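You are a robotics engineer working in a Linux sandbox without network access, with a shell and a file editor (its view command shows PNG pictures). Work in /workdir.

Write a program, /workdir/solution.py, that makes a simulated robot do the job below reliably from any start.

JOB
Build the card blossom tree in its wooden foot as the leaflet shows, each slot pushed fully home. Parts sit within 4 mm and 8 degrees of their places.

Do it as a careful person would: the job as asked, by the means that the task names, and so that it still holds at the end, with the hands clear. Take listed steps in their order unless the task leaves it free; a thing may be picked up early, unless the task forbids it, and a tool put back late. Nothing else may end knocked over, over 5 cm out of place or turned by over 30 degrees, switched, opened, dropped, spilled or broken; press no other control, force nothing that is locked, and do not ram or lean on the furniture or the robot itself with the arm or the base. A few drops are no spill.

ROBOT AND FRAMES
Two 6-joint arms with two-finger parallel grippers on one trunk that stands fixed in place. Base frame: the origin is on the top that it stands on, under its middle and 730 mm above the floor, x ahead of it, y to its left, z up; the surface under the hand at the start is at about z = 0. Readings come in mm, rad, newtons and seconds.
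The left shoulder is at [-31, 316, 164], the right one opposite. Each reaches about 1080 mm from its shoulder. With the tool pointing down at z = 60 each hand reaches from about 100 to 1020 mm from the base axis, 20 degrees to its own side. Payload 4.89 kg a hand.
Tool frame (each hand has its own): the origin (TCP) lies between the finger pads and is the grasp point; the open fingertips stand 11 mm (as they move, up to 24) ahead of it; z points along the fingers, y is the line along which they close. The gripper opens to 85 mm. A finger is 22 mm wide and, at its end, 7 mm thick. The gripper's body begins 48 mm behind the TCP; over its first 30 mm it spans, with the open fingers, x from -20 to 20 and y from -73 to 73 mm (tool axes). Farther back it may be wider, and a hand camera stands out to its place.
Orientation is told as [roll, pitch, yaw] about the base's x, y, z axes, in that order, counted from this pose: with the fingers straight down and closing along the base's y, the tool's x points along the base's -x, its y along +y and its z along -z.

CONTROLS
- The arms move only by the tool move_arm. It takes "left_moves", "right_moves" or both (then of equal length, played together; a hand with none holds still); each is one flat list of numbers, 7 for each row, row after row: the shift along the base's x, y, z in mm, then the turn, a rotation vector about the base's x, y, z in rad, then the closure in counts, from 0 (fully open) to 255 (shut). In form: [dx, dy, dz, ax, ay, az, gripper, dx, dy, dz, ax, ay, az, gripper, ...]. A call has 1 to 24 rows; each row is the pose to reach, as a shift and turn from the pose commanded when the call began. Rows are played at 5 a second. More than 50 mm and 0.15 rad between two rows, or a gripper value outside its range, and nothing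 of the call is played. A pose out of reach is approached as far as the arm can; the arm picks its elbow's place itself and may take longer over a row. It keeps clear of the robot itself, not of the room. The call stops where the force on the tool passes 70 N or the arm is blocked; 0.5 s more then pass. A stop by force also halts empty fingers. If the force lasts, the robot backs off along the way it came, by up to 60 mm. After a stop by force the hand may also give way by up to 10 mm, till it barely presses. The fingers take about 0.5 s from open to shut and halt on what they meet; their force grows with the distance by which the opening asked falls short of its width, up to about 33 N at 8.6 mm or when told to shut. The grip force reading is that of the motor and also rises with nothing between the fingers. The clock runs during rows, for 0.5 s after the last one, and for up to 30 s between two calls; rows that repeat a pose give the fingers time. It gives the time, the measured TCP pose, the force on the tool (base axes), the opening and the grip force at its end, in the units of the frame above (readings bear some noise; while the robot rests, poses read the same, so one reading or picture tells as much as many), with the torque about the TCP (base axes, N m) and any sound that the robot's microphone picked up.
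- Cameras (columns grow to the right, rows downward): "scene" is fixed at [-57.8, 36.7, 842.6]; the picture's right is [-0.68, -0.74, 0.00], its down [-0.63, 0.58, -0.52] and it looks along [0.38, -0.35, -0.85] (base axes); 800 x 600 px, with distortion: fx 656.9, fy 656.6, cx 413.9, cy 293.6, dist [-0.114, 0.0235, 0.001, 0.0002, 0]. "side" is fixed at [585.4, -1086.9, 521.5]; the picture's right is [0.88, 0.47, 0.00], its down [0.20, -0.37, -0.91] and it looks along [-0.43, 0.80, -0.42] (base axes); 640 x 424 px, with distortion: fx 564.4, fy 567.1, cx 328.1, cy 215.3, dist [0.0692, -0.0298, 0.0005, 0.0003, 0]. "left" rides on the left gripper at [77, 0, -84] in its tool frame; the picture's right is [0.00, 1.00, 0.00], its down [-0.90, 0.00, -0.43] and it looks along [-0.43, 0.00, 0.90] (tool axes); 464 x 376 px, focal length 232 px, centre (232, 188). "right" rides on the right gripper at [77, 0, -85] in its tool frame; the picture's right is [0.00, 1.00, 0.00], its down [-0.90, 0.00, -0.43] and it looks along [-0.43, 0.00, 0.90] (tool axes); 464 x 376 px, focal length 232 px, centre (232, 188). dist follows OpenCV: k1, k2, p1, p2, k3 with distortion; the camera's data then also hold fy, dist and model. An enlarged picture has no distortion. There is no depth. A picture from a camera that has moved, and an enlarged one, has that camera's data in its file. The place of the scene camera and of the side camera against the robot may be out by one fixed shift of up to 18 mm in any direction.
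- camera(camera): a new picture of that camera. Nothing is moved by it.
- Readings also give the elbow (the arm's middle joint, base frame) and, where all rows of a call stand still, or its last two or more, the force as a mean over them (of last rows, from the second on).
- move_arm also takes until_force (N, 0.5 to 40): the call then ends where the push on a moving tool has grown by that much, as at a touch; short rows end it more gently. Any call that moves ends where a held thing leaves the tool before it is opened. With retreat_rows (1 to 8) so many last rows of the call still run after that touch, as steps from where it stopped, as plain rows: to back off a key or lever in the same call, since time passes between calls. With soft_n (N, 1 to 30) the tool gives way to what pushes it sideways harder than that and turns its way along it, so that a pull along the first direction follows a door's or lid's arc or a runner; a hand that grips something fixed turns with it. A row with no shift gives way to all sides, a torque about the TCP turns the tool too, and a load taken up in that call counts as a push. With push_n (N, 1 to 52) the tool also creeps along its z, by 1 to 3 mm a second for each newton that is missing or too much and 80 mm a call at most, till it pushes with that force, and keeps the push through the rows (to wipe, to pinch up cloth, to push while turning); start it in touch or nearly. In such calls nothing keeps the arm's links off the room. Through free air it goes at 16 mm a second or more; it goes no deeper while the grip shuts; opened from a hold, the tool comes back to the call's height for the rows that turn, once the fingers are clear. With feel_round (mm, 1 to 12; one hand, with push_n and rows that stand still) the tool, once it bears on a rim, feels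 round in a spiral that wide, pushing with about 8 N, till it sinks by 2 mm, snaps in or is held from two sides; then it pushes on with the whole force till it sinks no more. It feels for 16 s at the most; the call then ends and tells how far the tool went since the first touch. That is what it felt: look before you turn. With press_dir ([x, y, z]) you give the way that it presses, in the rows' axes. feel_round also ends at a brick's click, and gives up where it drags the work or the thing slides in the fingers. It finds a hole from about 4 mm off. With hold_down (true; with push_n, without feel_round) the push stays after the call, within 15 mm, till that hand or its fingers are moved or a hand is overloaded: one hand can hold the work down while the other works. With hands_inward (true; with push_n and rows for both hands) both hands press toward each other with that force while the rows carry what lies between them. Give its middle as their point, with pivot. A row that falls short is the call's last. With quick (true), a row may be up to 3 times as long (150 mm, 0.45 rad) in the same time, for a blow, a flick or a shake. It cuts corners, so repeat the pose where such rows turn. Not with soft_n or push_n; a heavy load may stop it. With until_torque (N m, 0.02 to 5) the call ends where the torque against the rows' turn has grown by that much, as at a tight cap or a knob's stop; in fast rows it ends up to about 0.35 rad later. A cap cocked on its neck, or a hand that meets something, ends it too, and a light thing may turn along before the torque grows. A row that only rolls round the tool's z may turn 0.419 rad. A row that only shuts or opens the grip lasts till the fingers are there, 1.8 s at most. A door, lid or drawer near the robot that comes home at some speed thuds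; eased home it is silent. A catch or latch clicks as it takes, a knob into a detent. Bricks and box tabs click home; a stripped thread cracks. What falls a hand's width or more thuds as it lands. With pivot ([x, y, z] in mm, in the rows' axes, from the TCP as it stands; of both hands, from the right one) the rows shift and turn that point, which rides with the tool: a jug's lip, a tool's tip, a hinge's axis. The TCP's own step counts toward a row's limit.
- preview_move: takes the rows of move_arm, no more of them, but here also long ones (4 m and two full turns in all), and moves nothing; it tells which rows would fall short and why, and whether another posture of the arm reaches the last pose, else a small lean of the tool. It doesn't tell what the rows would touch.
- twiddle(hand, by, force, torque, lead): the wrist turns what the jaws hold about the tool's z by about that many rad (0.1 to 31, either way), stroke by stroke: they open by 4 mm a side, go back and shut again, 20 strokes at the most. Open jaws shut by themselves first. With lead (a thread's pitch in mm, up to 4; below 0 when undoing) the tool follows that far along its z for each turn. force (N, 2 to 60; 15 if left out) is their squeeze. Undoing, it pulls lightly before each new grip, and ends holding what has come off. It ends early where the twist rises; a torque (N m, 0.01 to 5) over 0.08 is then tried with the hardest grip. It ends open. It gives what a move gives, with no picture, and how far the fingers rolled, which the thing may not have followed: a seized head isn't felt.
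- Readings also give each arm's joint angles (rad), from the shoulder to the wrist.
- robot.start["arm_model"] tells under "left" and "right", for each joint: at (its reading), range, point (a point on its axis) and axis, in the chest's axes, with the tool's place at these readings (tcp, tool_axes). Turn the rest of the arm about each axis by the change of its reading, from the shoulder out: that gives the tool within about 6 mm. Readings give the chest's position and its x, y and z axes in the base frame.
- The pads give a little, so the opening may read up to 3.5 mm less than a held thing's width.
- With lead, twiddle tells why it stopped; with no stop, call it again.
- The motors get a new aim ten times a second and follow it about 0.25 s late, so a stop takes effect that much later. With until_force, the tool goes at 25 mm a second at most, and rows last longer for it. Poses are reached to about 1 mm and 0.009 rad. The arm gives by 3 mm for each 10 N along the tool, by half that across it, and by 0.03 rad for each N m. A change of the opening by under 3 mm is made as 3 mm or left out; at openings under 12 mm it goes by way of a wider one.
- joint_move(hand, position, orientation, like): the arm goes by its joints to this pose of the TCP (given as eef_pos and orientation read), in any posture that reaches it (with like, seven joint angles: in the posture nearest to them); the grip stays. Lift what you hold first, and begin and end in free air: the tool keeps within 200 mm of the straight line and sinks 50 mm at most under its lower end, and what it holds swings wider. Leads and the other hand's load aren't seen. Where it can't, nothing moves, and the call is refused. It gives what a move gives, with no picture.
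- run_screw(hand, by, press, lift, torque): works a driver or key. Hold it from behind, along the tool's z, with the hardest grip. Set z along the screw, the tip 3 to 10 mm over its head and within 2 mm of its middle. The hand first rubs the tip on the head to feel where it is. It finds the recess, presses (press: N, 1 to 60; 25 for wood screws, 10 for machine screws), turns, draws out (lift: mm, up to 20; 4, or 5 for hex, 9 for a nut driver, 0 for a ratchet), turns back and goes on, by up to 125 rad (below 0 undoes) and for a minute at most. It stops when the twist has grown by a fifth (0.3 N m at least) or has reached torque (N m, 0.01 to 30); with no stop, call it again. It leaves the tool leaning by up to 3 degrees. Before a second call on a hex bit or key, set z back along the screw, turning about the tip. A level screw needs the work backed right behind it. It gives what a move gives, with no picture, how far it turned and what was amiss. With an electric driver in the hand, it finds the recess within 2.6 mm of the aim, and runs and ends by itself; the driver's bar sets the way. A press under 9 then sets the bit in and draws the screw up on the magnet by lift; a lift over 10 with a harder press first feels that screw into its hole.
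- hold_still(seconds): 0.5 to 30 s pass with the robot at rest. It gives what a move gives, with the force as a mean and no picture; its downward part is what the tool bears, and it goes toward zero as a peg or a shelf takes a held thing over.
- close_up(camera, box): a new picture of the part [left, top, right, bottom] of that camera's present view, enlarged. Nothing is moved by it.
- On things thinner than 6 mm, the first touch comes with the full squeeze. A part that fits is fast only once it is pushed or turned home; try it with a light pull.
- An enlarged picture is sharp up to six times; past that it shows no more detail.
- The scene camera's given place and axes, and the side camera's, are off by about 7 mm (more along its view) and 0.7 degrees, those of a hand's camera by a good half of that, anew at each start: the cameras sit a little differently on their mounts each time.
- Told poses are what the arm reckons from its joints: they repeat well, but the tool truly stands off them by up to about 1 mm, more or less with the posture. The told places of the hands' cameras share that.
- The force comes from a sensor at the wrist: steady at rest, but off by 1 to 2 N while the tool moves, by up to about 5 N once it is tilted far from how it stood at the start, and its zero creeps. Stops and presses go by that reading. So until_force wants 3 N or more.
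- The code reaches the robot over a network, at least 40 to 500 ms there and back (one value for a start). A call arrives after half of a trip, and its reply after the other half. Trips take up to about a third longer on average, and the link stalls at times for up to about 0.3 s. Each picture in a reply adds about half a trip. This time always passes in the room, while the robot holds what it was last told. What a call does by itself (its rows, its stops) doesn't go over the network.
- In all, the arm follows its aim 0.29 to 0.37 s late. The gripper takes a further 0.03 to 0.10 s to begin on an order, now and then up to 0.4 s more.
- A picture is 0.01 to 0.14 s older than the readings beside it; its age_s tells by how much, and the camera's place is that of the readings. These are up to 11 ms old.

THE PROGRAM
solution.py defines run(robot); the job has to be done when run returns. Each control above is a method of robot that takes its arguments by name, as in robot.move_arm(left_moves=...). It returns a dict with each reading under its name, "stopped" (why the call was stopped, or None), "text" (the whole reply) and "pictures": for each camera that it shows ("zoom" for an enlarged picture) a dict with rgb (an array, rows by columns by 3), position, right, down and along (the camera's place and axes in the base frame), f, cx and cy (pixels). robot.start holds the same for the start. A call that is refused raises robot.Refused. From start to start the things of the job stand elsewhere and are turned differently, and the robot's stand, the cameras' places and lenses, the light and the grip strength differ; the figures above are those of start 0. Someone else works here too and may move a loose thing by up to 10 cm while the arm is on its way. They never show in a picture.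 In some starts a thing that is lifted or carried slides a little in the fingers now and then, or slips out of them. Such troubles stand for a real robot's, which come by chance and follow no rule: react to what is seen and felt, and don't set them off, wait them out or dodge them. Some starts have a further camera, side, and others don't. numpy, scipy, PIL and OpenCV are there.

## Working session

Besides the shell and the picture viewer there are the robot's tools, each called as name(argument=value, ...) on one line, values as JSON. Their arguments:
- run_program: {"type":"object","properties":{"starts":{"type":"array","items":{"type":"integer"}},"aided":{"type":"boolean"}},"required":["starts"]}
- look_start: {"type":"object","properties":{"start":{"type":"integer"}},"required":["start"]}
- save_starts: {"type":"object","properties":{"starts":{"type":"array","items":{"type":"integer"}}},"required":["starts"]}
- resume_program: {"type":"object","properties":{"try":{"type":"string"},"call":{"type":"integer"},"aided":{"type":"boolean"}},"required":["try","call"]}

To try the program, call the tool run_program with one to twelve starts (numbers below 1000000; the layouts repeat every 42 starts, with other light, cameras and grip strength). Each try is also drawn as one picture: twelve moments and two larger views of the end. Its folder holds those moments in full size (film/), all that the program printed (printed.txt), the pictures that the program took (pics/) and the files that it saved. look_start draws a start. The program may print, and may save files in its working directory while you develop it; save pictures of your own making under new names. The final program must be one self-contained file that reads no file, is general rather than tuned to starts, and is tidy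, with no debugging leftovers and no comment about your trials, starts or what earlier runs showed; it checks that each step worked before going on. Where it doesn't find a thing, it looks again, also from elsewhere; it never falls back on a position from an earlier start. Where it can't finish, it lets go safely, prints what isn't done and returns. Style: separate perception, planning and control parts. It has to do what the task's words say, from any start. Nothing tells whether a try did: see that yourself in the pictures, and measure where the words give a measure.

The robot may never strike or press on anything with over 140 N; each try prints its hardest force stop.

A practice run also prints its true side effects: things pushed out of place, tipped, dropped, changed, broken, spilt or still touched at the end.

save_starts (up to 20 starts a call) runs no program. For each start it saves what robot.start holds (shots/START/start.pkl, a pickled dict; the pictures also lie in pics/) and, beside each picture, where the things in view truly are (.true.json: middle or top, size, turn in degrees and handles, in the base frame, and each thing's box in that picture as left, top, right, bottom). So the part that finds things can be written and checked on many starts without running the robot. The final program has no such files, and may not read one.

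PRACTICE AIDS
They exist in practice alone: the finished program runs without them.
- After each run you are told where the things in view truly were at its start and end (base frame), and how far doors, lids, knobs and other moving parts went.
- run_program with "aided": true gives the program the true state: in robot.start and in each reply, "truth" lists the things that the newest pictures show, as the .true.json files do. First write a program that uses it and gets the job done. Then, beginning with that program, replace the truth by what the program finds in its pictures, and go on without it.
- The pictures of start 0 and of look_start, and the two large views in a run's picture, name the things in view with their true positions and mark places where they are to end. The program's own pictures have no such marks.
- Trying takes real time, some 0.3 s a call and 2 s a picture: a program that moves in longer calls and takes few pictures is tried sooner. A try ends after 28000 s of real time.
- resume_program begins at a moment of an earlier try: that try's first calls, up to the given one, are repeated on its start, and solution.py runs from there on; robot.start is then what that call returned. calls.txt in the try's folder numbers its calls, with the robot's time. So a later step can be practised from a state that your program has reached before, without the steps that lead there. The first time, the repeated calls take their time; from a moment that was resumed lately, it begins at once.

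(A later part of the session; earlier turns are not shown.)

run_program(starts=[107,108,69,73,77,82,127,129,131,138])

```text
start 107: the program ran to its end; ended at 1226 s after 655 calls; force stops 0; side effects: none; picture: runs/050_start107/film.png
truly, at the start (base frame, mm): tree foot middle [275.0, -324.0, 16.0], turned -41.0 degrees; short trunk card middle [134.0, -643.0, 93.0], turned -97.0 degrees; tall trunk card middle [204.0, -651.0, 113.0], turned -97.0 degrees; blossom disc middle [155.0, -186.0, 35.0], turned -90.0 degrees; blossom disc middle [193.0, -186.0, 35.0], turned -90.0 degrees; blossom disc middle [231.0, -187.0, 35.0], turned -90.0 degrees; blossom disc middle [269.0, -187.0, 35.0], turned -90.0 degrees; blossom disc middle [307.0, -187.0, 35.0], turned -90.0 degrees; blossom disc middle [166.0, -104.0, 35.0], turned -84.0 degrees; blossom disc middle [204.0, -100.0, 35.0], turned -84.0 degrees; blossom disc middle [242.0, -96.0, 35.0], turned -84.0 degrees; blossom disc middle [280.0, -92.0, 35.0], turned -84.0 degrees; middle post middle [325.0, 43.0, 72.0], turned 90.0 degrees; leaflet middle [501.0, -263.0, 133.0], turned -98.0 degrees; brass collar middle [320.0, 113.0, 8.0], turned 90.0 degrees; disc roll middle [325.0, 193.0, 24.0], turned 90.0 degrees
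truly, at the end (base frame, mm): tree foot middle [311.0, -306.0, 16.0], turned -61.0 degrees; short trunk card middle [311.0, -306.0, 95.0], turned 119.0 degrees; tall trunk card middle [311.0, -307.0, 115.0], turned -152.0 degrees; blossom disc middle [403.0, -257.0, 137.0], turned -61.0 degrees; blossom disc middle [338.0, -355.0, 177.0], turned -151.0 degrees; blossom disc middle [360.0, -281.0, 177.0], turned 119.0 degrees; blossom disc middle [261.0, -215.0, 137.0], turned -151.0 degrees; blossom disc middle [311.0, -307.0, 217.0], turned -62.0 degrees; blossom disc middle [285.0, -259.0, 177.0], turned 29.0 degrees; blossom disc middle [219.0, -356.0, 137.0], turned 118.0 degrees; blossom disc middle [362.0, -399.0, 137.0], turned 29.0 degrees; blossom disc middle [263.0, -333.0, 177.0], turned -61.0 degrees
Setback: short did not go into its slot.
Setback: the part slipped out of the left hand.
Setback: disc 1 of rack5 did not go into its slot.
Setback: disc 2 of rack5 did not go into its slot.
Setback: disc 1 of rack4 did not go into its slot.
Setback: the part slipped out of the left hand.
Setback: no free path for the right arm.
Setback: no free path for the left arm.
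The tree is built.

start 108: the program ran to its end; ended at 975 s after 510 calls; force stops 0; side effects: none; picture: runs/050_start108/film.png
truly, at the start (base frame, mm): tree foot middle [230.0, -316.0, 16.0], turned 44.0 degrees; short trunk card middle [212.0, -569.0, 93.0], turned -99.0 degrees; tall trunk card middle [282.0, -580.0, 113.0], turned -99.0 degrees; blossom disc middle [231.0, -160.0, 35.0], turned -98.0 degrees; blossom disc middle [269.0, -165.0, 35.0], turned -98.0 degrees; blossom disc middle [306.0, -170.0, 35.0], turned -98.0 degrees; blossom disc middle [344.0, -175.0, 35.0], turned -98.0 degrees; blossom disc middle [382.0, -180.0, 35.0], turned -98.0 degrees; blossom disc middle [273.0, -38.0, 35.0], turned -90.0 degrees; blossom disc middle [311.0, -38.0, 35.0], turned -90.0 degrees; blossom disc middle [349.0, -38.0, 35.0], turned -90.0 degrees; blossom disc middle [387.0, -38.0, 35.0], turned -90.0 degrees; trunk stand middle [245.0, -574.0, 15.0], turned -99.0 degrees; middle post middle [375.0, 93.0, 72.0], turned 90.0 degrees; blossom rack middle [330.0, -38.0, 12.0], turned -90.0 degrees; leaflet middle [560.0, -202.0, 133.0], turned -98.0 degrees
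truly, at the end (base frame, mm): tree foot middle [267.0, -300.0, 16.0], turned 25.0 degrees; short trunk card middle [267.0, -300.0, 95.0], turned -65.0 degrees; tall trunk card middle [267.0, -300.0, 115.0], turned -155.0 degrees; blossom disc middle [361.0, -255.0, 137.0], turned -65.0 degrees; blossom disc middle [317.0, -276.0, 177.0], turned -65.0 degrees; blossom disc middle [243.0, -250.0, 177.0], turned 25.0 degrees; blossom disc middle [172.0, -345.0, 137.0], turned -65.0 degrees; blossom disc middle [266.0, -300.0, 217.0], turned -64.0 degrees; blossom disc middle [290.0, -349.0, 177.0], turned -155.0 degrees; blossom disc middle [222.0, -205.0, 137.0], turned -155.0 degrees; blossom disc middle [311.0, -395.0, 137.0], turned 25.0 degrees; blossom disc middle [217.0, -323.0, 177.0], turned 115.0 degrees
The tree is built.

start 69: the program ran to its end; ended at 976 s after 510 calls; force stops 0; side effects: none; picture: runs/050_start69/film.png
truly, at the start (base frame, mm): tree foot middle [295.0, -215.0, 16.0], turned 156.0 degrees; short trunk card middle [241.0, -472.0, 93.0], turned -97.0 degrees; tall trunk card middle [311.0, -481.0, 113.0], turned -97.0 degrees; blossom disc middle [99.0, 18.0, 35.0], turned -99.0 degrees; blossom disc middle [136.0, 12.0, 35.0], turned -99.0 degrees; blossom disc middle [174.0, 7.0, 35.0], turned -99.0 degrees; blossom disc middle [212.0, 1.0, 35.0], turned -99.0 degrees; blossom disc middle [249.0, -5.0, 35.0], turned -99.0 degrees; blossom disc middle [252.0, 147.0, 35.0], turned -84.0 degrees; blossom disc middle [290.0, 151.0, 35.0], turned -84.0 degrees; blossom disc middle [328.0, 155.0, 35.0], turned -84.0 degrees; blossom disc middle [365.0, 159.0, 35.0], turned -84.0 degrees; leaflet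 middle [564.0, -57.0, 133.0], turned -98.0 degrees; middle post middle [375.0, 243.0, 72.0], turned 90.0 degrees; blossom rack middle [309.0, 153.0, 12.0], turned -84.0 degrees; brass collar middle [370.0, 313.0, 8.0], turned 90.0 degrees
truly, at the end (base frame, mm): tree foot middle [295.0, -215.0, 16.0], turned 156.0 degrees; short trunk card middle [295.0, -215.0, 95.0], turned -24.0 degrees; tall trunk card middle [295.0, -215.0, 115.0], turned 65.0 degrees; blossom disc middle [251.0, -311.0, 137.0], turned 155.0 degrees; blossom disc middle [272.0, -266.0, 177.0], turned 156.0 degrees; blossom disc middle [245.0, -192.0, 177.0], turned -114.0 degrees; blossom disc middle [339.0, -120.0, 137.0], turned -25.0 degrees; blossom disc middle [295.0, -215.0, 217.0], turned -24.0 degrees; blossom disc middle [345.0, -238.0, 177.0], turned 66.0 degrees; blossom disc middle [200.0, -172.0, 137.0], turned -114.0 degrees; blossom disc middle [390.0, -259.0, 137.0], turned 66.0 degrees; blossom disc middle [318.0, -165.0, 177.0], turned -24.0 degrees
The tree is built.

start 73: the program ran to its end; ended at 794 s after 292 calls; force stops 0; side effects: trunk tall is still touched; picture: runs/050_start73/film.png
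truly, at the start (base frame, mm): tree foot middle [232.0, -357.0, 16.0], turned -2.0 degrees; short trunk card middle [179.0, -591.0, 93.0], turned -58.0 degrees; tall trunk card middle [239.0, -554.0, 113.0], turned -58.0 degrees; blossom disc middle [137.0, -226.0, 35.0], turned -75.0 degrees; blossom disc middle [173.0, -216.0, 35.0], turned -75.0 degrees; blossom disc middle [210.0, -206.0, 35.0], turned -75.0 degrees; blossom disc middle [247.0, -196.0, 35.0], turned -75.0 degrees; blossom disc middle [283.0, -186.0, 35.0], turned -75.0 degrees; blossom disc middle [244.0, -81.0, 35.0], turned -72.0 degrees; blossom disc middle [280.0, -70.0, 35.0], turned -72.0 degrees; blossom disc middle [316.0, -58.0, 35.0], turned -72.0 degrees; blossom disc middle [353.0, -47.0, 35.0], turned -72.0 degrees; middle post middle [325.0, 43.0, 72.0], turned 90.0 degrees; blossom rack middle [298.0, -64.0, 12.0], turned -72.0 degrees; trunk stand middle [208.0, -573.0, 15.0], turned -58.0 degrees; leaflet middle [526.0, -345.0, 133.0], turned -83.0 degrees
truly, at the end (base frame, mm): tree foot middle [262.0, -333.0, 16.0], turned -22.0 degrees; short trunk card middle [262.0, -333.0, 95.0], turned 68.0 degrees; tall trunk card middle [263.0, -334.0, 551.0], turned -22.0 degrees; blossom disc middle [137.0, -226.0, 35.0], turned -75.0 degrees; blossom disc middle [173.0, -216.0, 35.0], turned -75.0 degrees; blossom disc middle [210.0, -206.0, 35.0], turned -75.0 degrees; blossom disc middle [247.0, -196.0, 35.0], turned -75.0 degrees; blossom disc middle [283.0, -186.0, 35.0], turned -75.0 degrees; blossom disc middle [244.0, -81.0, 35.0], turned -72.0 degrees; blossom disc middle [280.0, -70.0, 35.0], turned -72.0 degrees; blossom disc middle [316.0, -58.0, 35.0], turned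 -72.0 degrees; blossom disc middle [353.0, -47.0, 35.0], turned -72.0 degrees
Setback: the foot has moved.
Setback: no free path back for the right arm.
Setback: no free path back for the right arm.
Setback: no free path back for the right arm.
Setback: no free path back for the right arm.
Setback: no free path back for the right arm.
Setback: no free path back for the right arm.
Setback: no free path back for the right arm.
Setback: no free path back for the right arm.
Setback: no free path back for the right arm.
Setback: no free path back for the right arm.
Setback: no free path back for the right arm.
Setback: no free path back for the right arm.
Setback: no free path back for the right arm.
Setback: no free path back for the right arm.
Setback: no free path back for the right arm.
Setback: no free path back for the right arm.
Setback: no free path back for the right arm.
Setback: no free path back for the right arm.
Setback: no free path back for the right arm.
Setback: no free path back for the right arm.
Setback: no free path back for the right arm.
Setback: no free path back for the right arm.
Setback: no free path back for the right arm.
Setback: no free path back for the right arm.
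Setback: no free path back for the right arm.
Setback: no free path back for the right arm.
Setback: no free path back for the right arm.
Setback: no free path back for the right arm.
Setback: no free path back for the right arm.
Setback: no free path back for the right arm.
Setback: no free path back for the right arm.
Setback: no free path back for the right arm.
Setback: no free path back for the right arm.
Setback: no free path back for the right arm.
Setback: no free path back for the right arm.
Stopping: there were too many setbacks.
Not done: the tall card is not in the foot; a tip of the short card lacks its pink disc; a tip of the short card lacks its pink disc; a tip of the tall card lacks its pink disc; a tip of the tall card lacks its pink disc; a tip of the short card lacks its white disc; a tip of the short card lacks its white disc; a tip of the tall card lacks its white disc; a tip of the tall card lacks its white disc; a tip of the tall card lacks its yellow disc.

start 77: the program ran to its end; ended at 1257 s after 702 calls; force stops 0; side effects: none; picture: runs/050_start77/film.png
truly, at the start (base frame, mm): tree foot middle [219.0, -260.0, 16.0], turned -5.0 degrees; short trunk card middle [186.0, -575.0, 93.0], turned -62.0 degrees; tall trunk card middle [248.0, -542.0, 113.0], turned -62.0 degrees; blossom disc middle [152.0, -114.0, 35.0], turned -82.0 degrees; blossom disc middle [189.0, -108.0, 35.0], turned -82.0 degrees; blossom disc middle [227.0, -103.0, 35.0], turned -82.0 degrees; blossom disc middle [265.0, -97.0, 35.0], turned -82.0 degrees; blossom disc middle [302.0, -92.0, 35.0], turned -82.0 degrees; blossom disc middle [116.0, -4.0, 35.0], turned -81.0 degrees; blossom disc middle [154.0, 2.0, 35.0],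 turned -81.0 degrees; blossom disc middle [191.0, 8.0, 35.0], turned -81.0 degrees; blossom disc middle [229.0, 14.0, 35.0], turned -81.0 degrees; leaflet middle [510.0, -276.0, 133.0], turned -83.0 degrees; middle post middle [325.0, 142.0, 72.0], turned 90.0 degrees; blossom rack middle [227.0, -103.0, 12.0], turned -82.0 degrees; brass collar middle [320.0, 213.0, 8.0], turned 90.0 degrees
truly, at the end (base frame, mm): tree foot middle [219.0, -260.0, 16.0], turned -5.0 degrees; short trunk card middle [219.0, -260.0, 95.0], turned 85.0 degrees; tall trunk card middle [219.0, -260.0, 115.0], turned -5.0 degrees; blossom disc middle [115.0, -250.0, 137.0], turned 85.0 degrees; blossom disc middle [214.0, -315.0, 177.0], turned 175.0 degrees; blossom disc middle [274.0, -265.0, 177.0], turned -95.0 degrees; blossom disc middle [323.0, -269.0, 137.0], turned 85.0 degrees; blossom disc middle [219.0, -259.0, 217.0], turned 85.0 degrees; blossom disc middle [164.0, -255.0, 177.0], turned 85.0 degrees; blossom disc middle [210.0, -364.0, 137.0], turned 175.0 degrees; blossom disc middle [228.0, -155.0, 137.0], turned 175.0 degrees; blossom disc middle [224.0, -205.0, 177.0], turned 175.0 degrees
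Setback: short did not go into its slot.
Setback: short did not go into its slot.
Setback: short did not go into its slot.
Setback: tall did not go into its slot.
Setback: tall did not go into its slot.
Setback: the part slipped out of the left hand.
The tree is built.

start 82: the program ran to its end; ended at 1003 s after 526 calls; force stops 0; side effects: none; picture: runs/050_start82/film.png
truly, at the start (base frame, mm): tree foot middle [222.0, -351.0, 16.0], turned 177.0 degrees; short trunk card middle [159.0, -592.0, 93.0], turned -105.0 degrees; tall trunk card middle [227.0, -611.0, 113.0], turned -105.0 degrees; blossom disc middle [240.0, -202.0, 35.0], turned -78.0 degrees; blossom disc middle [277.0, -194.0, 35.0], turned -78.0 degrees; blossom disc middle [315.0, -186.0, 35.0], turned -78.0 degrees; blossom disc middle [352.0, -178.0, 35.0], turned -78.0 degrees; blossom disc middle [389.0, -170.0, 35.0], turned -78.0 degrees; blossom disc middle [130.0, -65.0, 35.0], turned -91.0 degrees; blossom disc middle [168.0, -65.0, 35.0], turned -91.0 degrees; blossom disc middle [206.0, -66.0, 35.0], turned -91.0 degrees; blossom disc middle [244.0, -66.0, 35.0], turned -91.0 degrees; leaflet middle [613.0, -293.0, 133.0], turned -90.0 degrees; middle post middle [375.0, 93.0, 72.0], turned 90.0 degrees; brass collar middle [370.0, 163.0, 8.0], turned 90.0 degrees; caddy knob middle [265.0, 83.0, 19.0], turned 90.0 degrees
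truly, at the end (base frame, mm): tree foot middle [252.0, -323.0, 16.0], turned 177.0 degrees; short trunk card middle [252.0, -323.0, 95.0], turned 177.0 degrees; tall trunk card middle [252.0, -323.0, 115.0], turned 87.0 degrees; blossom disc middle [258.0, -218.0, 137.0], turned 177.0 degrees; blossom disc middle [249.0, -377.0, 177.0], turned -4.0 degrees; blossom disc middle [255.0, -268.0, 177.0], turned -3.0 degrees; blossom disc middle [357.0, -329.0, 137.0], turned 86.0 degrees; blossom disc middle [252.0, -323.0, 217.0], turned -3.0 degrees; blossom disc middle [197.0, -320.0, 177.0], turned -93.0 degrees; blossom disc middle [246.0, -427.0, 137.0], turned 177.0 degrees; blossom disc middle [148.0, -317.0, 137.0], turned -93.0 degrees; blossom disc middle [307.0, -326.0, 177.0], turned 87.0 degrees
The tree is built.

start 127: the program ran to its end; ended at 963 s after 517 calls; force stops 0; side effects: none; picture: runs/050_start127/film.png
truly, at the start (base frame, mm): tree foot middle [304.0, -311.0, 16.0], turned 22.0 degrees; short trunk card middle [201.0, -544.0, 93.0], turned -86.0 degrees; tall trunk card middle [272.0, -540.0, 113.0], turned -86.0 degrees; blossom disc middle [241.0, -84.0, 35.0], turned -100.0 degrees; blossom disc middle [279.0, -91.0, 35.0], turned -100.0 degrees; blossom disc middle [316.0, -98.0, 35.0], turned -100.0 degrees; blossom disc middle [354.0, -105.0, 35.0], turned -100.0 degrees; blossom disc middle [391.0, -111.0, 35.0], turned -100.0 degrees; blossom disc middle [177.0, 36.0, 35.0], turned -77.0 degrees; blossom disc middle [215.0, 44.0, 35.0], turned -77.0 degrees; blossom disc middle [252.0, 53.0, 35.0], turned -77.0 degrees; blossom disc middle [289.0, 61.0, 35.0], turned -77.0 degrees;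 leaflet middle [548.0, -108.0, 133.0], turned -89.0 degrees; middle post middle [375.0, 143.0, 72.0], turned 90.0 degrees; blossom rack middle [316.0, -98.0, 12.0], turned -100.0 degrees; blossom rack middle [233.0, 48.0, 12.0], turned -77.0 degrees
truly, at the end (base frame, mm): tree foot middle [304.0, -311.0, 16.0], turned 22.0 degrees; short trunk card middle [304.0, -311.0, 95.0], turned -68.0 degrees; tall trunk card middle [304.0, -311.0, 115.0], turned 22.0 degrees; blossom disc middle [207.0, -351.0, 137.0], turned -67.0 degrees; blossom disc middle [283.0, -261.0, 177.0], turned -158.0 degrees; blossom disc middle [253.0, -332.0, 177.0], turned -68.0 degrees; blossom disc middle [344.0, -408.0, 137.0], turned -158.0 degrees; blossom disc middle [304.0, -311.0, 217.0], turned -68.0 degrees; blossom disc middle [325.0, -363.0, 177.0], turned 22.0 degrees; blossom disc middle [401.0, -271.0, 137.0], turned 113.0 degrees; blossom disc middle [264.0, -215.0, 137.0], turned 22.0 degrees; blossom disc middle [355.0, -290.0, 177.0], turned 112.0 degrees
Setback: disc 3 of rack4 did not go into its slot.
The tree is built.

start 129: the program ran to its end; ended at 1052 s after 545 calls; force stops 0; side effects: none; picture: runs/050_start129/film.png
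truly, at the start (base frame, mm): tree foot middle [278.0, -303.0, 16.0], turned 61.0 degrees; short trunk card middle [292.0, -526.0, 93.0], turned -101.0 degrees; tall trunk card middle [361.0, -539.0, 113.0], turned -101.0 degrees; blossom disc middle [199.0, -136.0, 35.0], turned -66.0 degrees; blossom disc middle [234.0, -121.0, 35.0], turned -66.0 degrees; blossom disc middle [269.0, -105.0, 35.0], turned -66.0 degrees; blossom disc middle [303.0, -90.0, 35.0], turned -66.0 degrees; blossom disc middle [338.0, -74.0, 35.0], turned -66.0 degrees; blossom disc middle [321.0, 42.0, 35.0], turned -92.0 degrees; blossom disc middle [359.0, 41.0, 35.0], turned -92.0 degrees; blossom disc middle [397.0, 39.0, 35.0], turned -92.0 degrees; blossom disc middle [435.0, 38.0, 35.0], turned -92.0 degrees; trunk stand middle [325.0, -532.0, 15.0], turned -101.0 degrees; blossom rack middle [378.0, 40.0, 12.0], turned -92.0 degrees; middle post middle [375.0, 143.0, 72.0], turned 90.0 degrees; blossom rack middle [269.0, -105.0, 12.0], turned -66.0 degrees
truly, at the end (base frame, mm): tree foot middle [278.0, -303.0, 16.0], turned 61.0 degrees; short trunk card middle [278.0, -303.0, 95.0], turned 61.0 degrees; tall trunk card middle [278.0, -303.0, 115.0], turned -29.0 degrees; blossom disc middle [186.0, -252.0, 137.0], turned 61.0 degrees; blossom disc middle [251.0, -351.0, 177.0], turned 151.0 degrees; blossom disc middle [304.0, -255.0, 177.0], turned 151.0 degrees; blossom disc middle [369.0, -354.0, 137.0], turned -119.0 degrees; blossom disc middle [277.0, -303.0, 217.0], turned 61.0 degrees; blossom disc middle [326.0, -330.0, 177.0], turned -119.0 degrees; blossom disc middle [329.0, -212.0, 137.0], turned -29.0 degrees; blossom disc middle [227.0, -395.0, 137.0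], turned -29.0 degrees; blossom disc middle [230.0, -276.0, 177.0], turned 61.0 degrees
Setback: the part slipped out of the right hand.
Setback: disc 1 of rack5 did not go into its slot.
The tree is built.

start 131: the program ran to its end; ended at 938 s after 521 calls; force stops 0; side effects: none; picture: runs/050_start131/film.png
truly, at the start (base frame, mm): tree foot middle [259.0, -337.0, 16.0], turned 120.0 degrees; short trunk card middle [290.0, -592.0, 93.0], turned -116.0 degrees; tall trunk card middle [354.0, -623.0, 113.0], turned -116.0 degrees; blossom disc middle [192.0, -135.0, 35.0], turned -95.0 degrees; blossom disc middle [229.0, -139.0, 35.0], turned -95.0 degrees; blossom disc middle [267.0, -142.0, 35.0], turned -95.0 degrees; blossom disc middle [305.0, -146.0, 35.0], turned -95.0 degrees; blossom disc middle [343.0, -149.0, 35.0], turned -95.0 degrees; blossom disc middle [336.0, -27.0, 35.0], turned -63.0 degrees; blossom disc middle [370.0, -10.0, 35.0], turned -63.0 degrees; blossom disc middle [403.0, 7.0, 35.0], turned -63.0 degrees; blossom disc middle [437.0, 24.0, 35.0], turned -63.0 degrees; leaflet middle [522.0, -334.0, 133.0], turned -90.0 degrees; trunk stand middle [321.0, -607.0, 15.0], turned -116.0 degrees; blossom rack middle [387.0, -2.0, 12.0], turned -63.0 degrees; middle post middle [375.0, 93.0, 72.0], turned 90.0 degrees
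truly, at the end (base frame, mm): tree foot middle [284.0, -304.0, 16.0], turned 100.0 degrees; short trunk card middle [285.0, -304.0, 95.0], turned 100.0 degrees; tall trunk card middle [285.0, -304.0, 115.0], turned 10.0 degrees; blossom disc middle [388.0, -286.0, 137.0], turned 100.0 degrees; blossom disc middle [294.0, -358.0, 177.0], turned 10.0 degrees; blossom disc middle [230.0, -313.0, 177.0], turned -80.0 degrees; blossom disc middle [181.0, -322.0, 137.0], turned -80.0 degrees; blossom disc middle [284.0, -305.0, 217.0], turned 100.0 degrees; blossom disc middle [275.0, -250.0, 177.0], turned -170.0 degrees; blossom disc middle [302.0, -407.0, 137.0], turned -170.0 degrees; blossom disc middle [267.0, -201.0, 137.0], turned -170.0 degrees; blossom disc middle [338.0, -295.0, 177.0], turned 100.0 degrees
The tree is built.

start 138: the program ran to its end; ended at 1026 s after 517 calls; force stops 0; side effects: none; picture: runs/050_start138/film.png
truly, at the start (base frame, mm): tree foot middle [268.0, -319.0, 16.0], turned 112.0 degrees; short trunk card middle [214.0, -565.0, 93.0], turned -95.0 degrees; tall trunk card middle [284.0, -572.0, 113.0], turned -95.0 degrees; blossom disc middle [197.0, -107.0, 35.0], turned -79.0 degrees; blossom disc middle [235.0, -100.0, 35.0], turned -79.0 degrees; blossom disc middle [272.0, -92.0, 35.0], turned -79.0 degrees; blossom disc middle [309.0, -85.0, 35.0], turned -79.0 degrees; blossom disc middle [346.0, -78.0, 35.0], turned -79.0 degrees; blossom disc middle [264.0, 53.0, 35.0], turned -90.0 degrees; blossom disc middle [302.0, 53.0, 35.0], turned -90.0 degrees; blossom disc middle [340.0, 53.0, 35.0], turned -90.0 degrees; blossom disc middle [378.0, 53.0, 35.0], turned -90.0 degrees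; middle post middle [375.0, 143.0, 72.0], turned 90.0 degrees; blossom rack middle [321.0, 53.0, 12.0], turned -90.0 degrees; blossom rack middle [272.0, -92.0, 12.0], turned -79.0 degrees; leaflet middle [559.0, -231.0, 133.0], turned -103.0 degrees
truly, at the end (base frame, mm): tree foot middle [268.0, -319.0, 16.0], turned 112.0 degrees; short trunk card middle [268.0, -319.0, 95.0], turned -68.0 degrees; tall trunk card middle [268.0, -319.0, 115.0], turned -158.0 degrees; blossom disc middle [365.0, -279.0, 137.0], turned -67.0 degrees; blossom disc middle [319.0, -298.0, 177.0], turned -68.0 degrees; blossom disc middle [247.0, -268.0, 177.0], turned 23.0 degrees; blossom disc middle [171.0, -359.0, 137.0], turned 112.0 degrees; blossom disc middle [268.0, -319.0, 217.0], turned -68.0 degrees; blossom disc middle [289.0, -370.0, 177.0], turned -157.0 degrees; blossom disc middle [308.0, -416.0, 137.0], turned 23.0 degrees; blossom disc middle [228.0, -222.0, 137.0], turned -158.0 degrees; blossom disc middle [217.0, -340.0, 177.0], turned 112.0 degrees
Setback: disc 4 of rack5 did not go into its slot.
The tree is built.
```

```bash
cd /workdir && md5sum solution.py dev/final_050.py && wc -l solution.py && ls runs | tail -15 && cat runs/050_start73/printed.txt | head -60 && tail -30 runs/050_start73/calls.txt
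```

```text
e15bc0601ab19f3e8f5dc322145b772e  solution.py
e15bc0601ab19f3e8f5dc322145b772e  dev/final_050.py
2841 solution.py
045_start89
046_start89
047_start89
048_start89
049_start89
050_start107
050_start108
050_start127
050_start129
050_start131
050_start138
050_start69
050_start73
050_start77
050_start82
Setback: the foot has moved.
Setback: no free path back for the right arm.
Setback: no free path back for the right arm.
Setback: no free path back for the right arm.
Setback: no free path back for the right arm.
Setback: no free path back for the right arm.
Setback: no free path back for the right arm.
Setback: no free path back for the right arm.
Setback: no free path back for the right arm.
Setback: no free path back for the right arm.
Setback: no free path back for the right arm.
Setback: no free path back for the right arm.
Setback: no free path back for the right arm.
Setback: no free path back for the right arm.
Setback: no free path back for the right arm.
Setback: no free path back for the right arm.
Setback: no free path back for the right arm.
Setback: no free path back for the right arm.
Setback: no free path back for the right arm.
Setback: no free path back for the right arm.
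Setback: no free path back for the right arm.
Setback: no free path back for the right arm.
Setback: no free path back for the right arm.
Setback: no free path back for the right arm.
Setback: no free path back for the right arm.
Setback: no free path back for the right arm.
Setback: no free path back for the right arm.
Setback: no free path back for the right arm.
Setback: no free path back for the right arm.
Setback: no free path back for the right arm.
Setback: no free path back for the right arm.
Setback: no free path back for the right arm.
Setback: no free path back for the right arm.
Setback: no free path back for the right arm.
Setback: no free path back for the right arm.
Setback: no free path back for the right arm.
Stopping: there were too many setbacks.
Not done: the tall card is not in the foot; a tip of the short card lacks its pink disc; a tip of the short card lacks its pink disc; a tip of the tall card lacks its pink disc; a tip of the tall card lacks its pink disc; a tip of the short card lacks its white disc; a tip of the short card lacks its white disc; a tip of the tall card lacks its white disc; a tip of the tall card lacks its white disc; a tip of the tall card lacks its yellow disc.
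263 642.0 s move_arm
264 643.0 s move_arm
265 652.4 s move_arm
266 653.4 s move_arm
267 662.9 s move_arm
268 663.8 s move_arm
269 675.1 s move_arm
270 676.0 s move_arm
271 686.3 s move_arm
272 687.3 s move_arm
273 697.9 s move_arm
274 698.9 s move_arm
275 707.8 s move_arm
276 708.7 s move_arm
277 717.7 s move_arm
278 718.6 s move_arm
279 728.0 s move_arm
280 729.1 s move_arm
281 737.7 s move_arm
282 738.7 s move_arm
283 749.4 s move_arm
284 750.4 s move_arm
285 758.4 s move_arm
286 759.4 s move_arm
287 770.0 s move_arm
288 771.0 s move_arm
289 781.9 s move_arm
290 782.9 s move_arm
291 793.5 s move_arm
292 794.4 s move_arm
```

View /workdir/runs/050_start73/film.png

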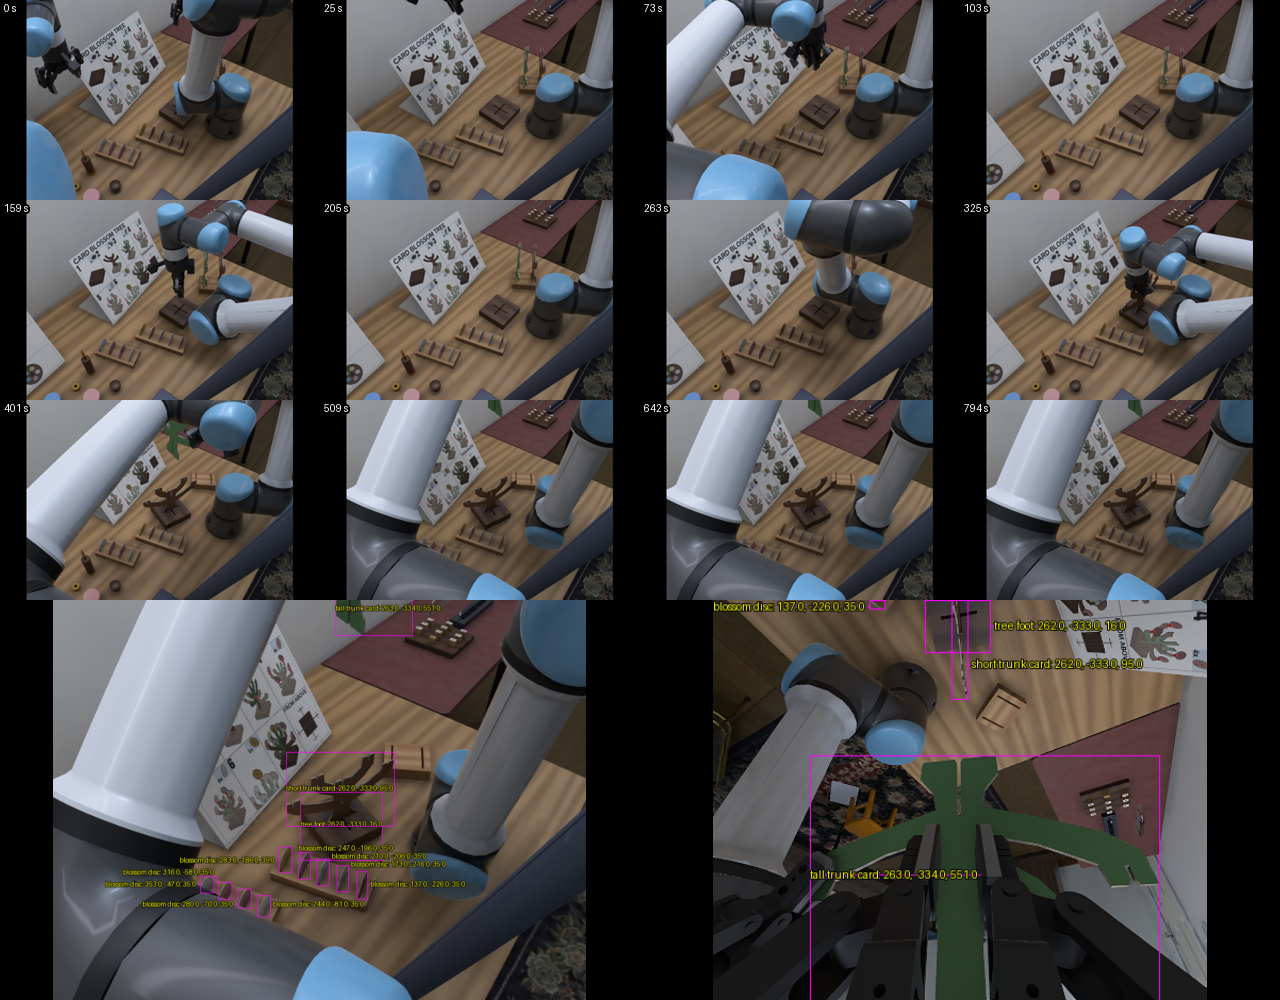

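```bash
cd /workdir && grep -n "^class \|^def \|    def " solution.py | sed -n 1,260p; ls -la --time-style=full-iso runs/050_start*/printed.txt runs/049_start89/printed.txt dev/final_050.py solution.py; ls dev/src
```

```text
24:class Trouble(Exception):
32:def pose(position=(0, 0, 0), turn=(0, 0, 0)):
40:def level_pose(x, y, yaw, z=0.0):
44:def inverse(frame):
51:def apply(frame, points):
55:def shifted(frame, shifts):
62:def yaw_of(frame):
66:def turn_between(a, b):
71:def gap(a, b):
76:def blend(a, b, share):
82:def wrap(angle, period=2 * np.pi):
86:def unit(vectors):
90:def sample_outline(corners, step, trim=0.0):
126:class Edges:
137:    def joined(cls, parts):
141:    def line(cls, a, b, faces, step, crease=True):
148:class Prism:
153:    def __init__(self, outline, thickness=CARD_THICKNESS, step=4.0, marks=()):
168:    def edge_lines(self, step):
177:    def outline_distance(self, flat_points):
183:    def distance(self, points):
188:    def hides(self, eye, points, margin):
199:    def face(self):
204:    def spheres(self):
210:def block(length, width, height, slots):
221:def rack_offsets(rack):
225:def mirrored(half):
229:def tip_notch(x, top):
236:def disc_outline():
260:class Tip:
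267:    def seat(self):
278:def rack_seat(rack, index):
283:def resting(tilt):
288:def stand_seat(index):
292:def foot_seat(quarter):
315:def arm_points(joints):
322:    def leaning(angle):
335:def forward_kinematics(hand, joints):
346:def inverse_kinematics(hand, tools):
368:def well_posed(joints):
376:def sphere_chain(start, end, radius, count):
383:def link_spheres(hand, joints):
403:def padded(links):
408:def hand_spheres(opening):
420:def pedestal_spheres(hand):
455:class Thing:
467:    def shape(self):
471:    def fallen(self):
475:    def tilt(self):
480:    def lying(self):
485:class ArmState:
497:def moved_things(things, name, new_pose):
506:def sphere_gaps(a, b):
513:def placed_spheres(tools, spheres):
519:class Scene:
530:    def with_thing(self, name, thing):
533:    def with_arm(self, hand, **changes):
536:    def barring(self, hand, *joints):
539:    def moved(self, name, new_pose):
542:    def found_at(self, name, place):
547:    def without(self, name):
550:    def taken(self, hand, name, hold):
554:    def seated(self, name, on, seat):
560:    def root(self, name):
565:    def group(self, name):
569:    def tool(self, hand):
572:    def pose_of(self, name):
576:    def loosened(self, name):
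581:    def floor(self, places):
589:    def laid_flat(self, place, yaw=0.0):
593:    def posed_things(self):
597:    def arm_spheres(self, hand, shell_only=False):
604:    def room_gaps(self, spheres):
617:    def thing_gaps(self, spheres, skip=()):
630:    def clearances(self, hand, joints, touching=(), alone=False):
645:        def outside(spheres, ignored):
648:        def least(*gaps):
685:class Picture:
688:    def __init__(self, data, hand, scene):
699:    def project(self, camera, points, tangents):
706:    def contains(self, pixels, border=3):
709:    def unhidden(self, camera, things, name, points):
719:    def visible_edges(self, camera, things, name):
728:    def edge_offsets(self, pixels, normals, spreads):
747:    def directed_edges(self):
756:    def discount(self, camera, things, earlier_pictures):
769:    def votes(self, camera, points, tangents, tolerance):
781:def spheres_hide(spheres, eye, points):
791:def twist_of(frame):
795:def twist_rows(frame, points, pulls):
801:def play_of(thing):
808:class Fit:
816:    def __init__(self, things, play, pictures, mount, mount_play=np.full(6, FIRM), slack_play=CAMERA_SLACK):
824:    def camera(self, index):
827:    def run(self, spreads):
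836:    def score(self, names):
840:    def evidence(self, name):
844:    def strain(self):
848:    def carriers(self, name):
852:    def deviations(self):
863:    def measure(self, index, shown, spread):
883:    def improve(self, shown, spread):
904:def telling_edges(things, names):
919:def grid_of_places(low, high):
924:def likely_places(views, edges, places, count=3):
941:def place_scores(views, edges, places, tolerance):
948:def distinct(places, spacing, count):
977:def unpacked_kit():
990:def vacant(things, root, places):
997:def credibility(scene, fit, name):
1004:def resting_places(scene, name, area, floor, tilt):
1013:def tint(fit, name):
1026:def coloured(fit):
1034:class Sight:
1037:    def __init__(self, robot):
1042:    def picture(self, scene, hand, box=None):
1047:    def picture_of(self, scene, hand, names):
1058:    def fit(self, things, names, pictures, spreads):
1064:    def search(self, scene, root, pictures, low, high):
1074:    def find_anywhere(self, scene, root, pictures):
1085:    def disc_fit(self, scene, name, frame, play, pictures, spreads):
1091:    def disc_fits(self, scene, name, pictures, area, tilts):
1104:    def fallen_discs(self, scene, name, pictures, earlier_pictures):
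1113:    def fallen_pose(self, scene, name, pictures):
1127:    def calibrate(self, scene, hand, pictures):
1135:    def glance(self, scene, hand):
1148:    def look(self, scene, hand, root):
1165:    def held_pose(self, scene, viewer, part, root):
1179:        def fit_from(frame, spreads):
1190:    def badly_seated(self, scene, pictures):
1196:        def sits_well(name):
1216:def joint_distance(a, b):
1221:def joint_line(a, b, step):
1225:def bar_gaps(arm, joints):
1230:def held_parts(scene):
1234:def shoulder_gaps(scene, hand, headings):
1240:def find_route(scene, hand, goal):
1252:    def free(joints, room):
1278:def shortest_route(nodes, verdicts, passable):
1301:def route_legs(scene, hand, route):
1320:def lowest_heading(scene, hand):
1327:def postures(scene, hand, tools):
1334:def roomy_poses(scene, hand, tools):
1355:def viewing_tool(target, distance, azimuth, slope):
1362:def views_around(scene, hand, target, distances, slope):
1372:def in_view(tools, points):
1379:def share_seen(scene, viewer, tool, points, target):
1391:def views_of_fallen(scene, viewer, name):
1396:    def merit(tool):
1404:def views_of_load(scene, viewer, root):
1411:    def merit(tool):
1422:def showing_poses(scene, hand, root):
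1458:class Grasp:
1465:class Pick:
1474:class Place:
1484:class Drag(Pick):
1490:class Press(Pick):
1495:class Pinch(Pick):
1500:class TakeOver(Pick):
1506:class SetAside:
1513:class Topple:
1523:class Sweep(Topple):
1527:def shallowness(shape, tool):
1535:def grasps_round(kind, spots):
1550:def rim_grasps(twists, leans, asides, depths):
1571:def cost_of(option):
1575:def passage(scenes, hand, joints, reached, touching=()):
1588:def tightness(gaps):
1592:def blindness(scene, tool, root):
1600:def crosses_short_card(thing):
1604:def freeing_rise(thing):
1609:def room_to_stand(scene, hand, tools):
1618:def plausible_grasps(scene, hand, name):
1630:def access(scene, hand, name, grasp):
1647:def best_transfer(source, target, hand, name, limit=np.inf):
1666:def rim_pinches(scene, hand, name):
1684:def open_spots(scene):
1690:def meeting_place(scene, taker, grasp):
1708:def retrieve(source, target, hand, name):
1723:def carry(source, target, hand, name, limit=np.inf):
1740:def cheapest_carry(source, targets, hands, name, limit=np.inf):
1749:def quarter_in_foot(scene, card):
1753:def dragged(scene, name, goal):
1757:def after(scene, steps):
1767:def plan_drag(scene, name, goal, hands=HANDS):
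1783:def plan_cards(scene, quarter, goal, limit):
1795:    def short_card(source, targets, hands, room):
1818:def open_tips(scene):
1824:def on_tip(scene, name, tip):
1829:def plan_disc(scene, tip):
1842:def plan_discs(scene, limit=np.inf):
1861:def free_goals(scene, name, distances, directions, twists=(0,)):
1876:def free_rack(scene, rack):
1878:    def open_to_a_hand(then):
1890:def with_cards_in(scene, quarter):
1898:def roomy_foot_goals(scene, quarter):
1900:    def ways(goal):
1906:    def distance_from_arm(goal):
1915:def plan_trunk(scene):
1920:    def foot_goals():
1947:def plan_job(scene):
1963:def plan_put_back(scene, hand, origin):
1970:def retrievable(scene, name):
1976:def touches_at(point, asides):
1984:def able_to_follow(scene, touches, shifts):
1992:def room_for_disc(scene, name, centres):
1998:def plan_topple(scene, name):
2015:def plan_sweep(scene, name):
2042:def plan_removal(scene, name):
2050:def plan_rescue(scenes, name):
2057:def plan_press(scene, name):
2063:def mating_pose(scene, step):
2072:def free_spots(scene, hand):
2084:def lookout(scene, hand, hover):
2106:class Slipped(Trouble):
2110:class Blocked(Trouble):
2114:class Bumped(Blocked):
2118:class Arms:
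2121:    def __init__(self, robot):
2128:    def tool(self, hand):
2132:    def joints(self, hand):
2135:    def width(self, hand):
2138:    def height(self, hand):
2141:    def tare(self, hand):
2144:    def load(self, hand):
2148:    def leaning(self):
2151:    def check_grips(self):
2157:    def pause(self):
2162:    def send(self, control, hand, rows, **options):
2169:    def rows_through(self, hand, tools):
2173:    def out_of_reach(self, hand, tools):
2179:    def play(self, hand, rows, until_force=None, **options):
2197:    def follow(self, hand, tools, until_force=None):
2201:    def slide(self, hand, target, stride, until_force=None):
2210:    def shift(self, hand, way, stride, until_force=None, **options):
2216:    def go_to_height(self, hand, height, stride, until_force=None):
2219:    def push_down(self, hand, home, force):
2229:    def align(self, hand, target, point):
2242:    def open(self, hand, opening):
2249:    def release(self, hand):
2253:    def grip(self, hand, width=CARD_THICKNESS):
2279:class Changed(Trouble):
2283:class Vanished(Trouble):
2287:class Missed(Trouble):
2290:    def __init__(self, part):
2295:class Stuck(Exception):
2299:def push_for(thing):
2304:def between_fingers(hold):
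2312:class Job:
2315:    def __init__(self, robot):
2327:    def scene(self):
2337:    def travel(self, hand, joints):
2353:    def go_to(self, hand, tool):
2359:    def rise(self, hand):
2362:    def resting(self, hand):
2365:    def rest(self, hand):
2367:        def withdrawn(arm):
2374:    def visit(self, hand, tools):
2383:    def overviews(self):
2394:    def survey(self):
-rw-r--r-- 1 agent agent 136149 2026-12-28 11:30:23.089954344 +0000 dev/final_050.py
-rw-r--r-- 1 agent agent    770 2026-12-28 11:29:13.156918698 +0000 runs/049_start89/printed.txt
-rw-r--r-- 1 agent agent    390 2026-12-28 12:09:28.408810231 +0000 runs/050_start107/printed.txt
-rw-r--r-- 1 agent agent     19 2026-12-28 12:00:52.292833409 +0000 runs/050_start108/printed.txt
-rw-r--r-- 1 agent agent     70 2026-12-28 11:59:33.836836933 +0000 runs/050_start127/printed.txt
-rw-r--r-- 1 agent agent    119 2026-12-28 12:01:53.228830673 +0000 runs/050_start129/printed.txt
-rw-r--r-- 1 agent agent     19 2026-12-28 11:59:52.184836109 +0000 runs/050_start131/printed.txt
-rw-r--r-- 1 agent agent     70 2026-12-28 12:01:41.476831201 +0000 runs/050_start138/printed.txt
-rw-r--r-- 1 agent agent     19 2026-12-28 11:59:37.856836752 +0000 runs/050_start69/printed.txt
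-rw-r--r-- 1 agent agent   2129 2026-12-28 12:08:39.276812438 +0000 runs/050_start73/printed.txt
-rw-r--r-- 1 agent agent    270 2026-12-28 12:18:40.908785419 +0000 runs/050_start77/printed.txt
-rw-r--r-- 1 agent agent     19 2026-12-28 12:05:43.232820344 +0000 runs/050_start82/printed.txt
-rw-r--r-- 1 agent agent 136149 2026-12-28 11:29:55.388916801 +0000 solution.py
10_geometry.py
20_kit.py
30_robot.py
40_scene.py
50_edges.py
55_sight.py
60_paths.py
65_job_plan.py
70_control.py
80_job.py
```

```bash
cd /workdir && grep -n "no free path back" -B32 -A45 solution.py; sed -n '185,232p' runs/050_start73/calls.txt; ls runs/050_start73 runs/050_start73/pics | tail -30
```

```text
2340-            route = find_route(self.scene, hand, joints)
2341-            if route is None:
2342-                break
2343-            for leg in route_legs(self.scene, hand, route):
2344-                ruled_out = self.arms.out_of_reach(hand, leg)
2345-                if ruled_out:
2346-                    self.table = self.table.barring(hand, *inverse_kinematics(hand, ruled_out[:2])[0])
2347-                    break
2348-                self.arms.follow(hand, leg)
2349-            else:
2350-                return True
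2351-        return False
2352-
2353-    def go_to(self, hand, tool):
2354-        joints, reached = inverse_kinematics(hand, tool)
2355-        if not (reached[0] and self.travel(hand, joints[0])):
2356-            self.table = self.table.barring(hand, joints[0])
2357-            raise Trouble(f"no free path for the {hand} arm")
2358-
2359-    def rise(self, hand):
2360-        self.arms.go_to_height(hand, lookout(self.scene, hand, self.arms.tool(hand))[2, 3], 10.0)
2361-
2362-    def resting(self, hand):
2363-        return joint_distance(self.arms.joints(hand), np.r_[REST[:5], self.arms.joints(hand)[5]]) < 60
2364-
2365-    def rest(self, hand):
2366-        """Takes an arm back out of the way; the other one goes first if it bars the path."""
2367-        def withdrawn(arm):
2368-            roll = np.clip(self.arms.joints(arm)[5], -1.5, 1.5)
2369-            return self.resting(arm) or self.travel(arm, np.r_[REST[:5], roll])
2370-
2371-        if not (withdrawn(hand) or (withdrawn(OTHER[hand]) and withdrawn(hand))):
2372:            raise Trouble(f"no free path back for the {hand} arm")
2373-
2374-    def visit(self, hand, tools):
2375-        """Brings a hand to a stop at each of these poses to which there is a free path."""
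2376-        for tool in tools:
2377-            if self.travel(hand, inverse_kinematics(hand, tool)[0][0]):
2378-                self.arms.pause()
2379-                yield tool
2380-
2381-    # Looking
2382-
2383-    def overviews(self):
2384-        """Takes wide and closer pictures from high above, round after round; after each it gives all so far."""
2385-        wide, close = [], []
2386-        for views in SURVEY_ROUNDS:
2387-            self.rest("right")
2388-            for _ in self.visit("left", roomy_poses(self.scene, "left", [viewing_tool(*view) for view in views])):
2389-                wide.append(self.sight.picture(self.scene, "left"))
2390-                close.append(self.sight.picture(self.scene, "left", UPPER_MIDDLE))
2391-            if wide:
2392-                yield wide, close
2393-
2394-    def survey(self):
2395-        """Finds all things, from further places if one does not show. Returns the pictures.
2396-
2397-        At first they are taken strictly in turn, since the short rack looks like a part of the long one.
2398-        """
2399-        missing = ["rack5", "rack4", "stand", "foot", "leaflet"]
2400-        for wide, close in self.overviews():
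2401-            for root in list(missing):
2402-                found = self.sight.find_anywhere(self.scene, root, wide)
2403-                if found:
2404-                    self.table = found
2405-                    missing.remove(root)
2406-                elif not self.table.known:
2407-                    break
2408-            if not missing:
2409-                self.table = replace(self.table, known=True)
2410-                return wide + close
2411-        raise Vanished(f"not found: {', '.join(missing)}")
2412-
2413-    def examine(self, part, spot):
2414-        """Takes a close look at a spot of the table from two sides. Tells whether the fallen disc is there."""
2415-        for hand in HANDS:
2416-            self.rest(OTHER[hand])
2417-            views = self.visit(hand, views_of_fallen(self.scene.seated(part, None, spot), hand, part))
185 342.0 s hold_still
186 342.1 s camera
187 347.1 s preview_move
188 348.6 s move_arm
189 348.7 s preview_move
190 353.4 s move_arm
191 356.8 s preview_move
192 360.5 s move_arm
193 360.6 s preview_move
194 364.8 s move_arm
195 365.8 s hold_still
196 365.9 s camera
197 371.8 s move_arm
198 372.8 s hold_still
199 372.9 s close_up
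200 374.1 s move_arm
201 375.2 s hold_still
202 380.1 s move_arm
203 381.8 s move_arm
204 383.0 s move_arm
205 385.0 s move_arm
206 388.6 s move_arm
207 389.6 s hold_still
208 389.7 s close_up
209 396.9 s preview_move
210 398.7 s move_arm
211 399.7 s hold_still
212 401.0 s preview_move
213 402.6 s move_arm
214 402.7 s preview_move
215 406.9 s move_arm
216 406.9 s preview_move
217 411.1 s move_arm
218 411.1 s preview_move
219 415.3 s move_arm
220 415.3 s preview_move
221 418.1 s move_arm
222 419.1 s hold_still
223 419.2 s camera
224 419.3 s close_up
225 433.4 s move_arm
226 436.8 s move_arm
227 447.1 s move_arm
228 448.5 s move_arm
229 457.8 s move_arm
230 458.7 s move_arm
231 468.9 s move_arm
232 469.9 s move_arm
131_left.json
131_left.png
135_zoom.json
135_zoom.png
156_right.json
156_right.png
160_right.json
160_right.png
174_right.json
174_right.png
178_zoom.json
178_zoom.png
186_right.json
186_right.png
191_right.json
191_right.png
194_right.json
194_right.png
215_right.json
215_right.png
226_left.json
226_left.png
229_zoom.json
229_zoom.png
239_zoom.json
239_zoom.png
255_right.json
255_right.png
256_zoom.json
256_zoom.png
```

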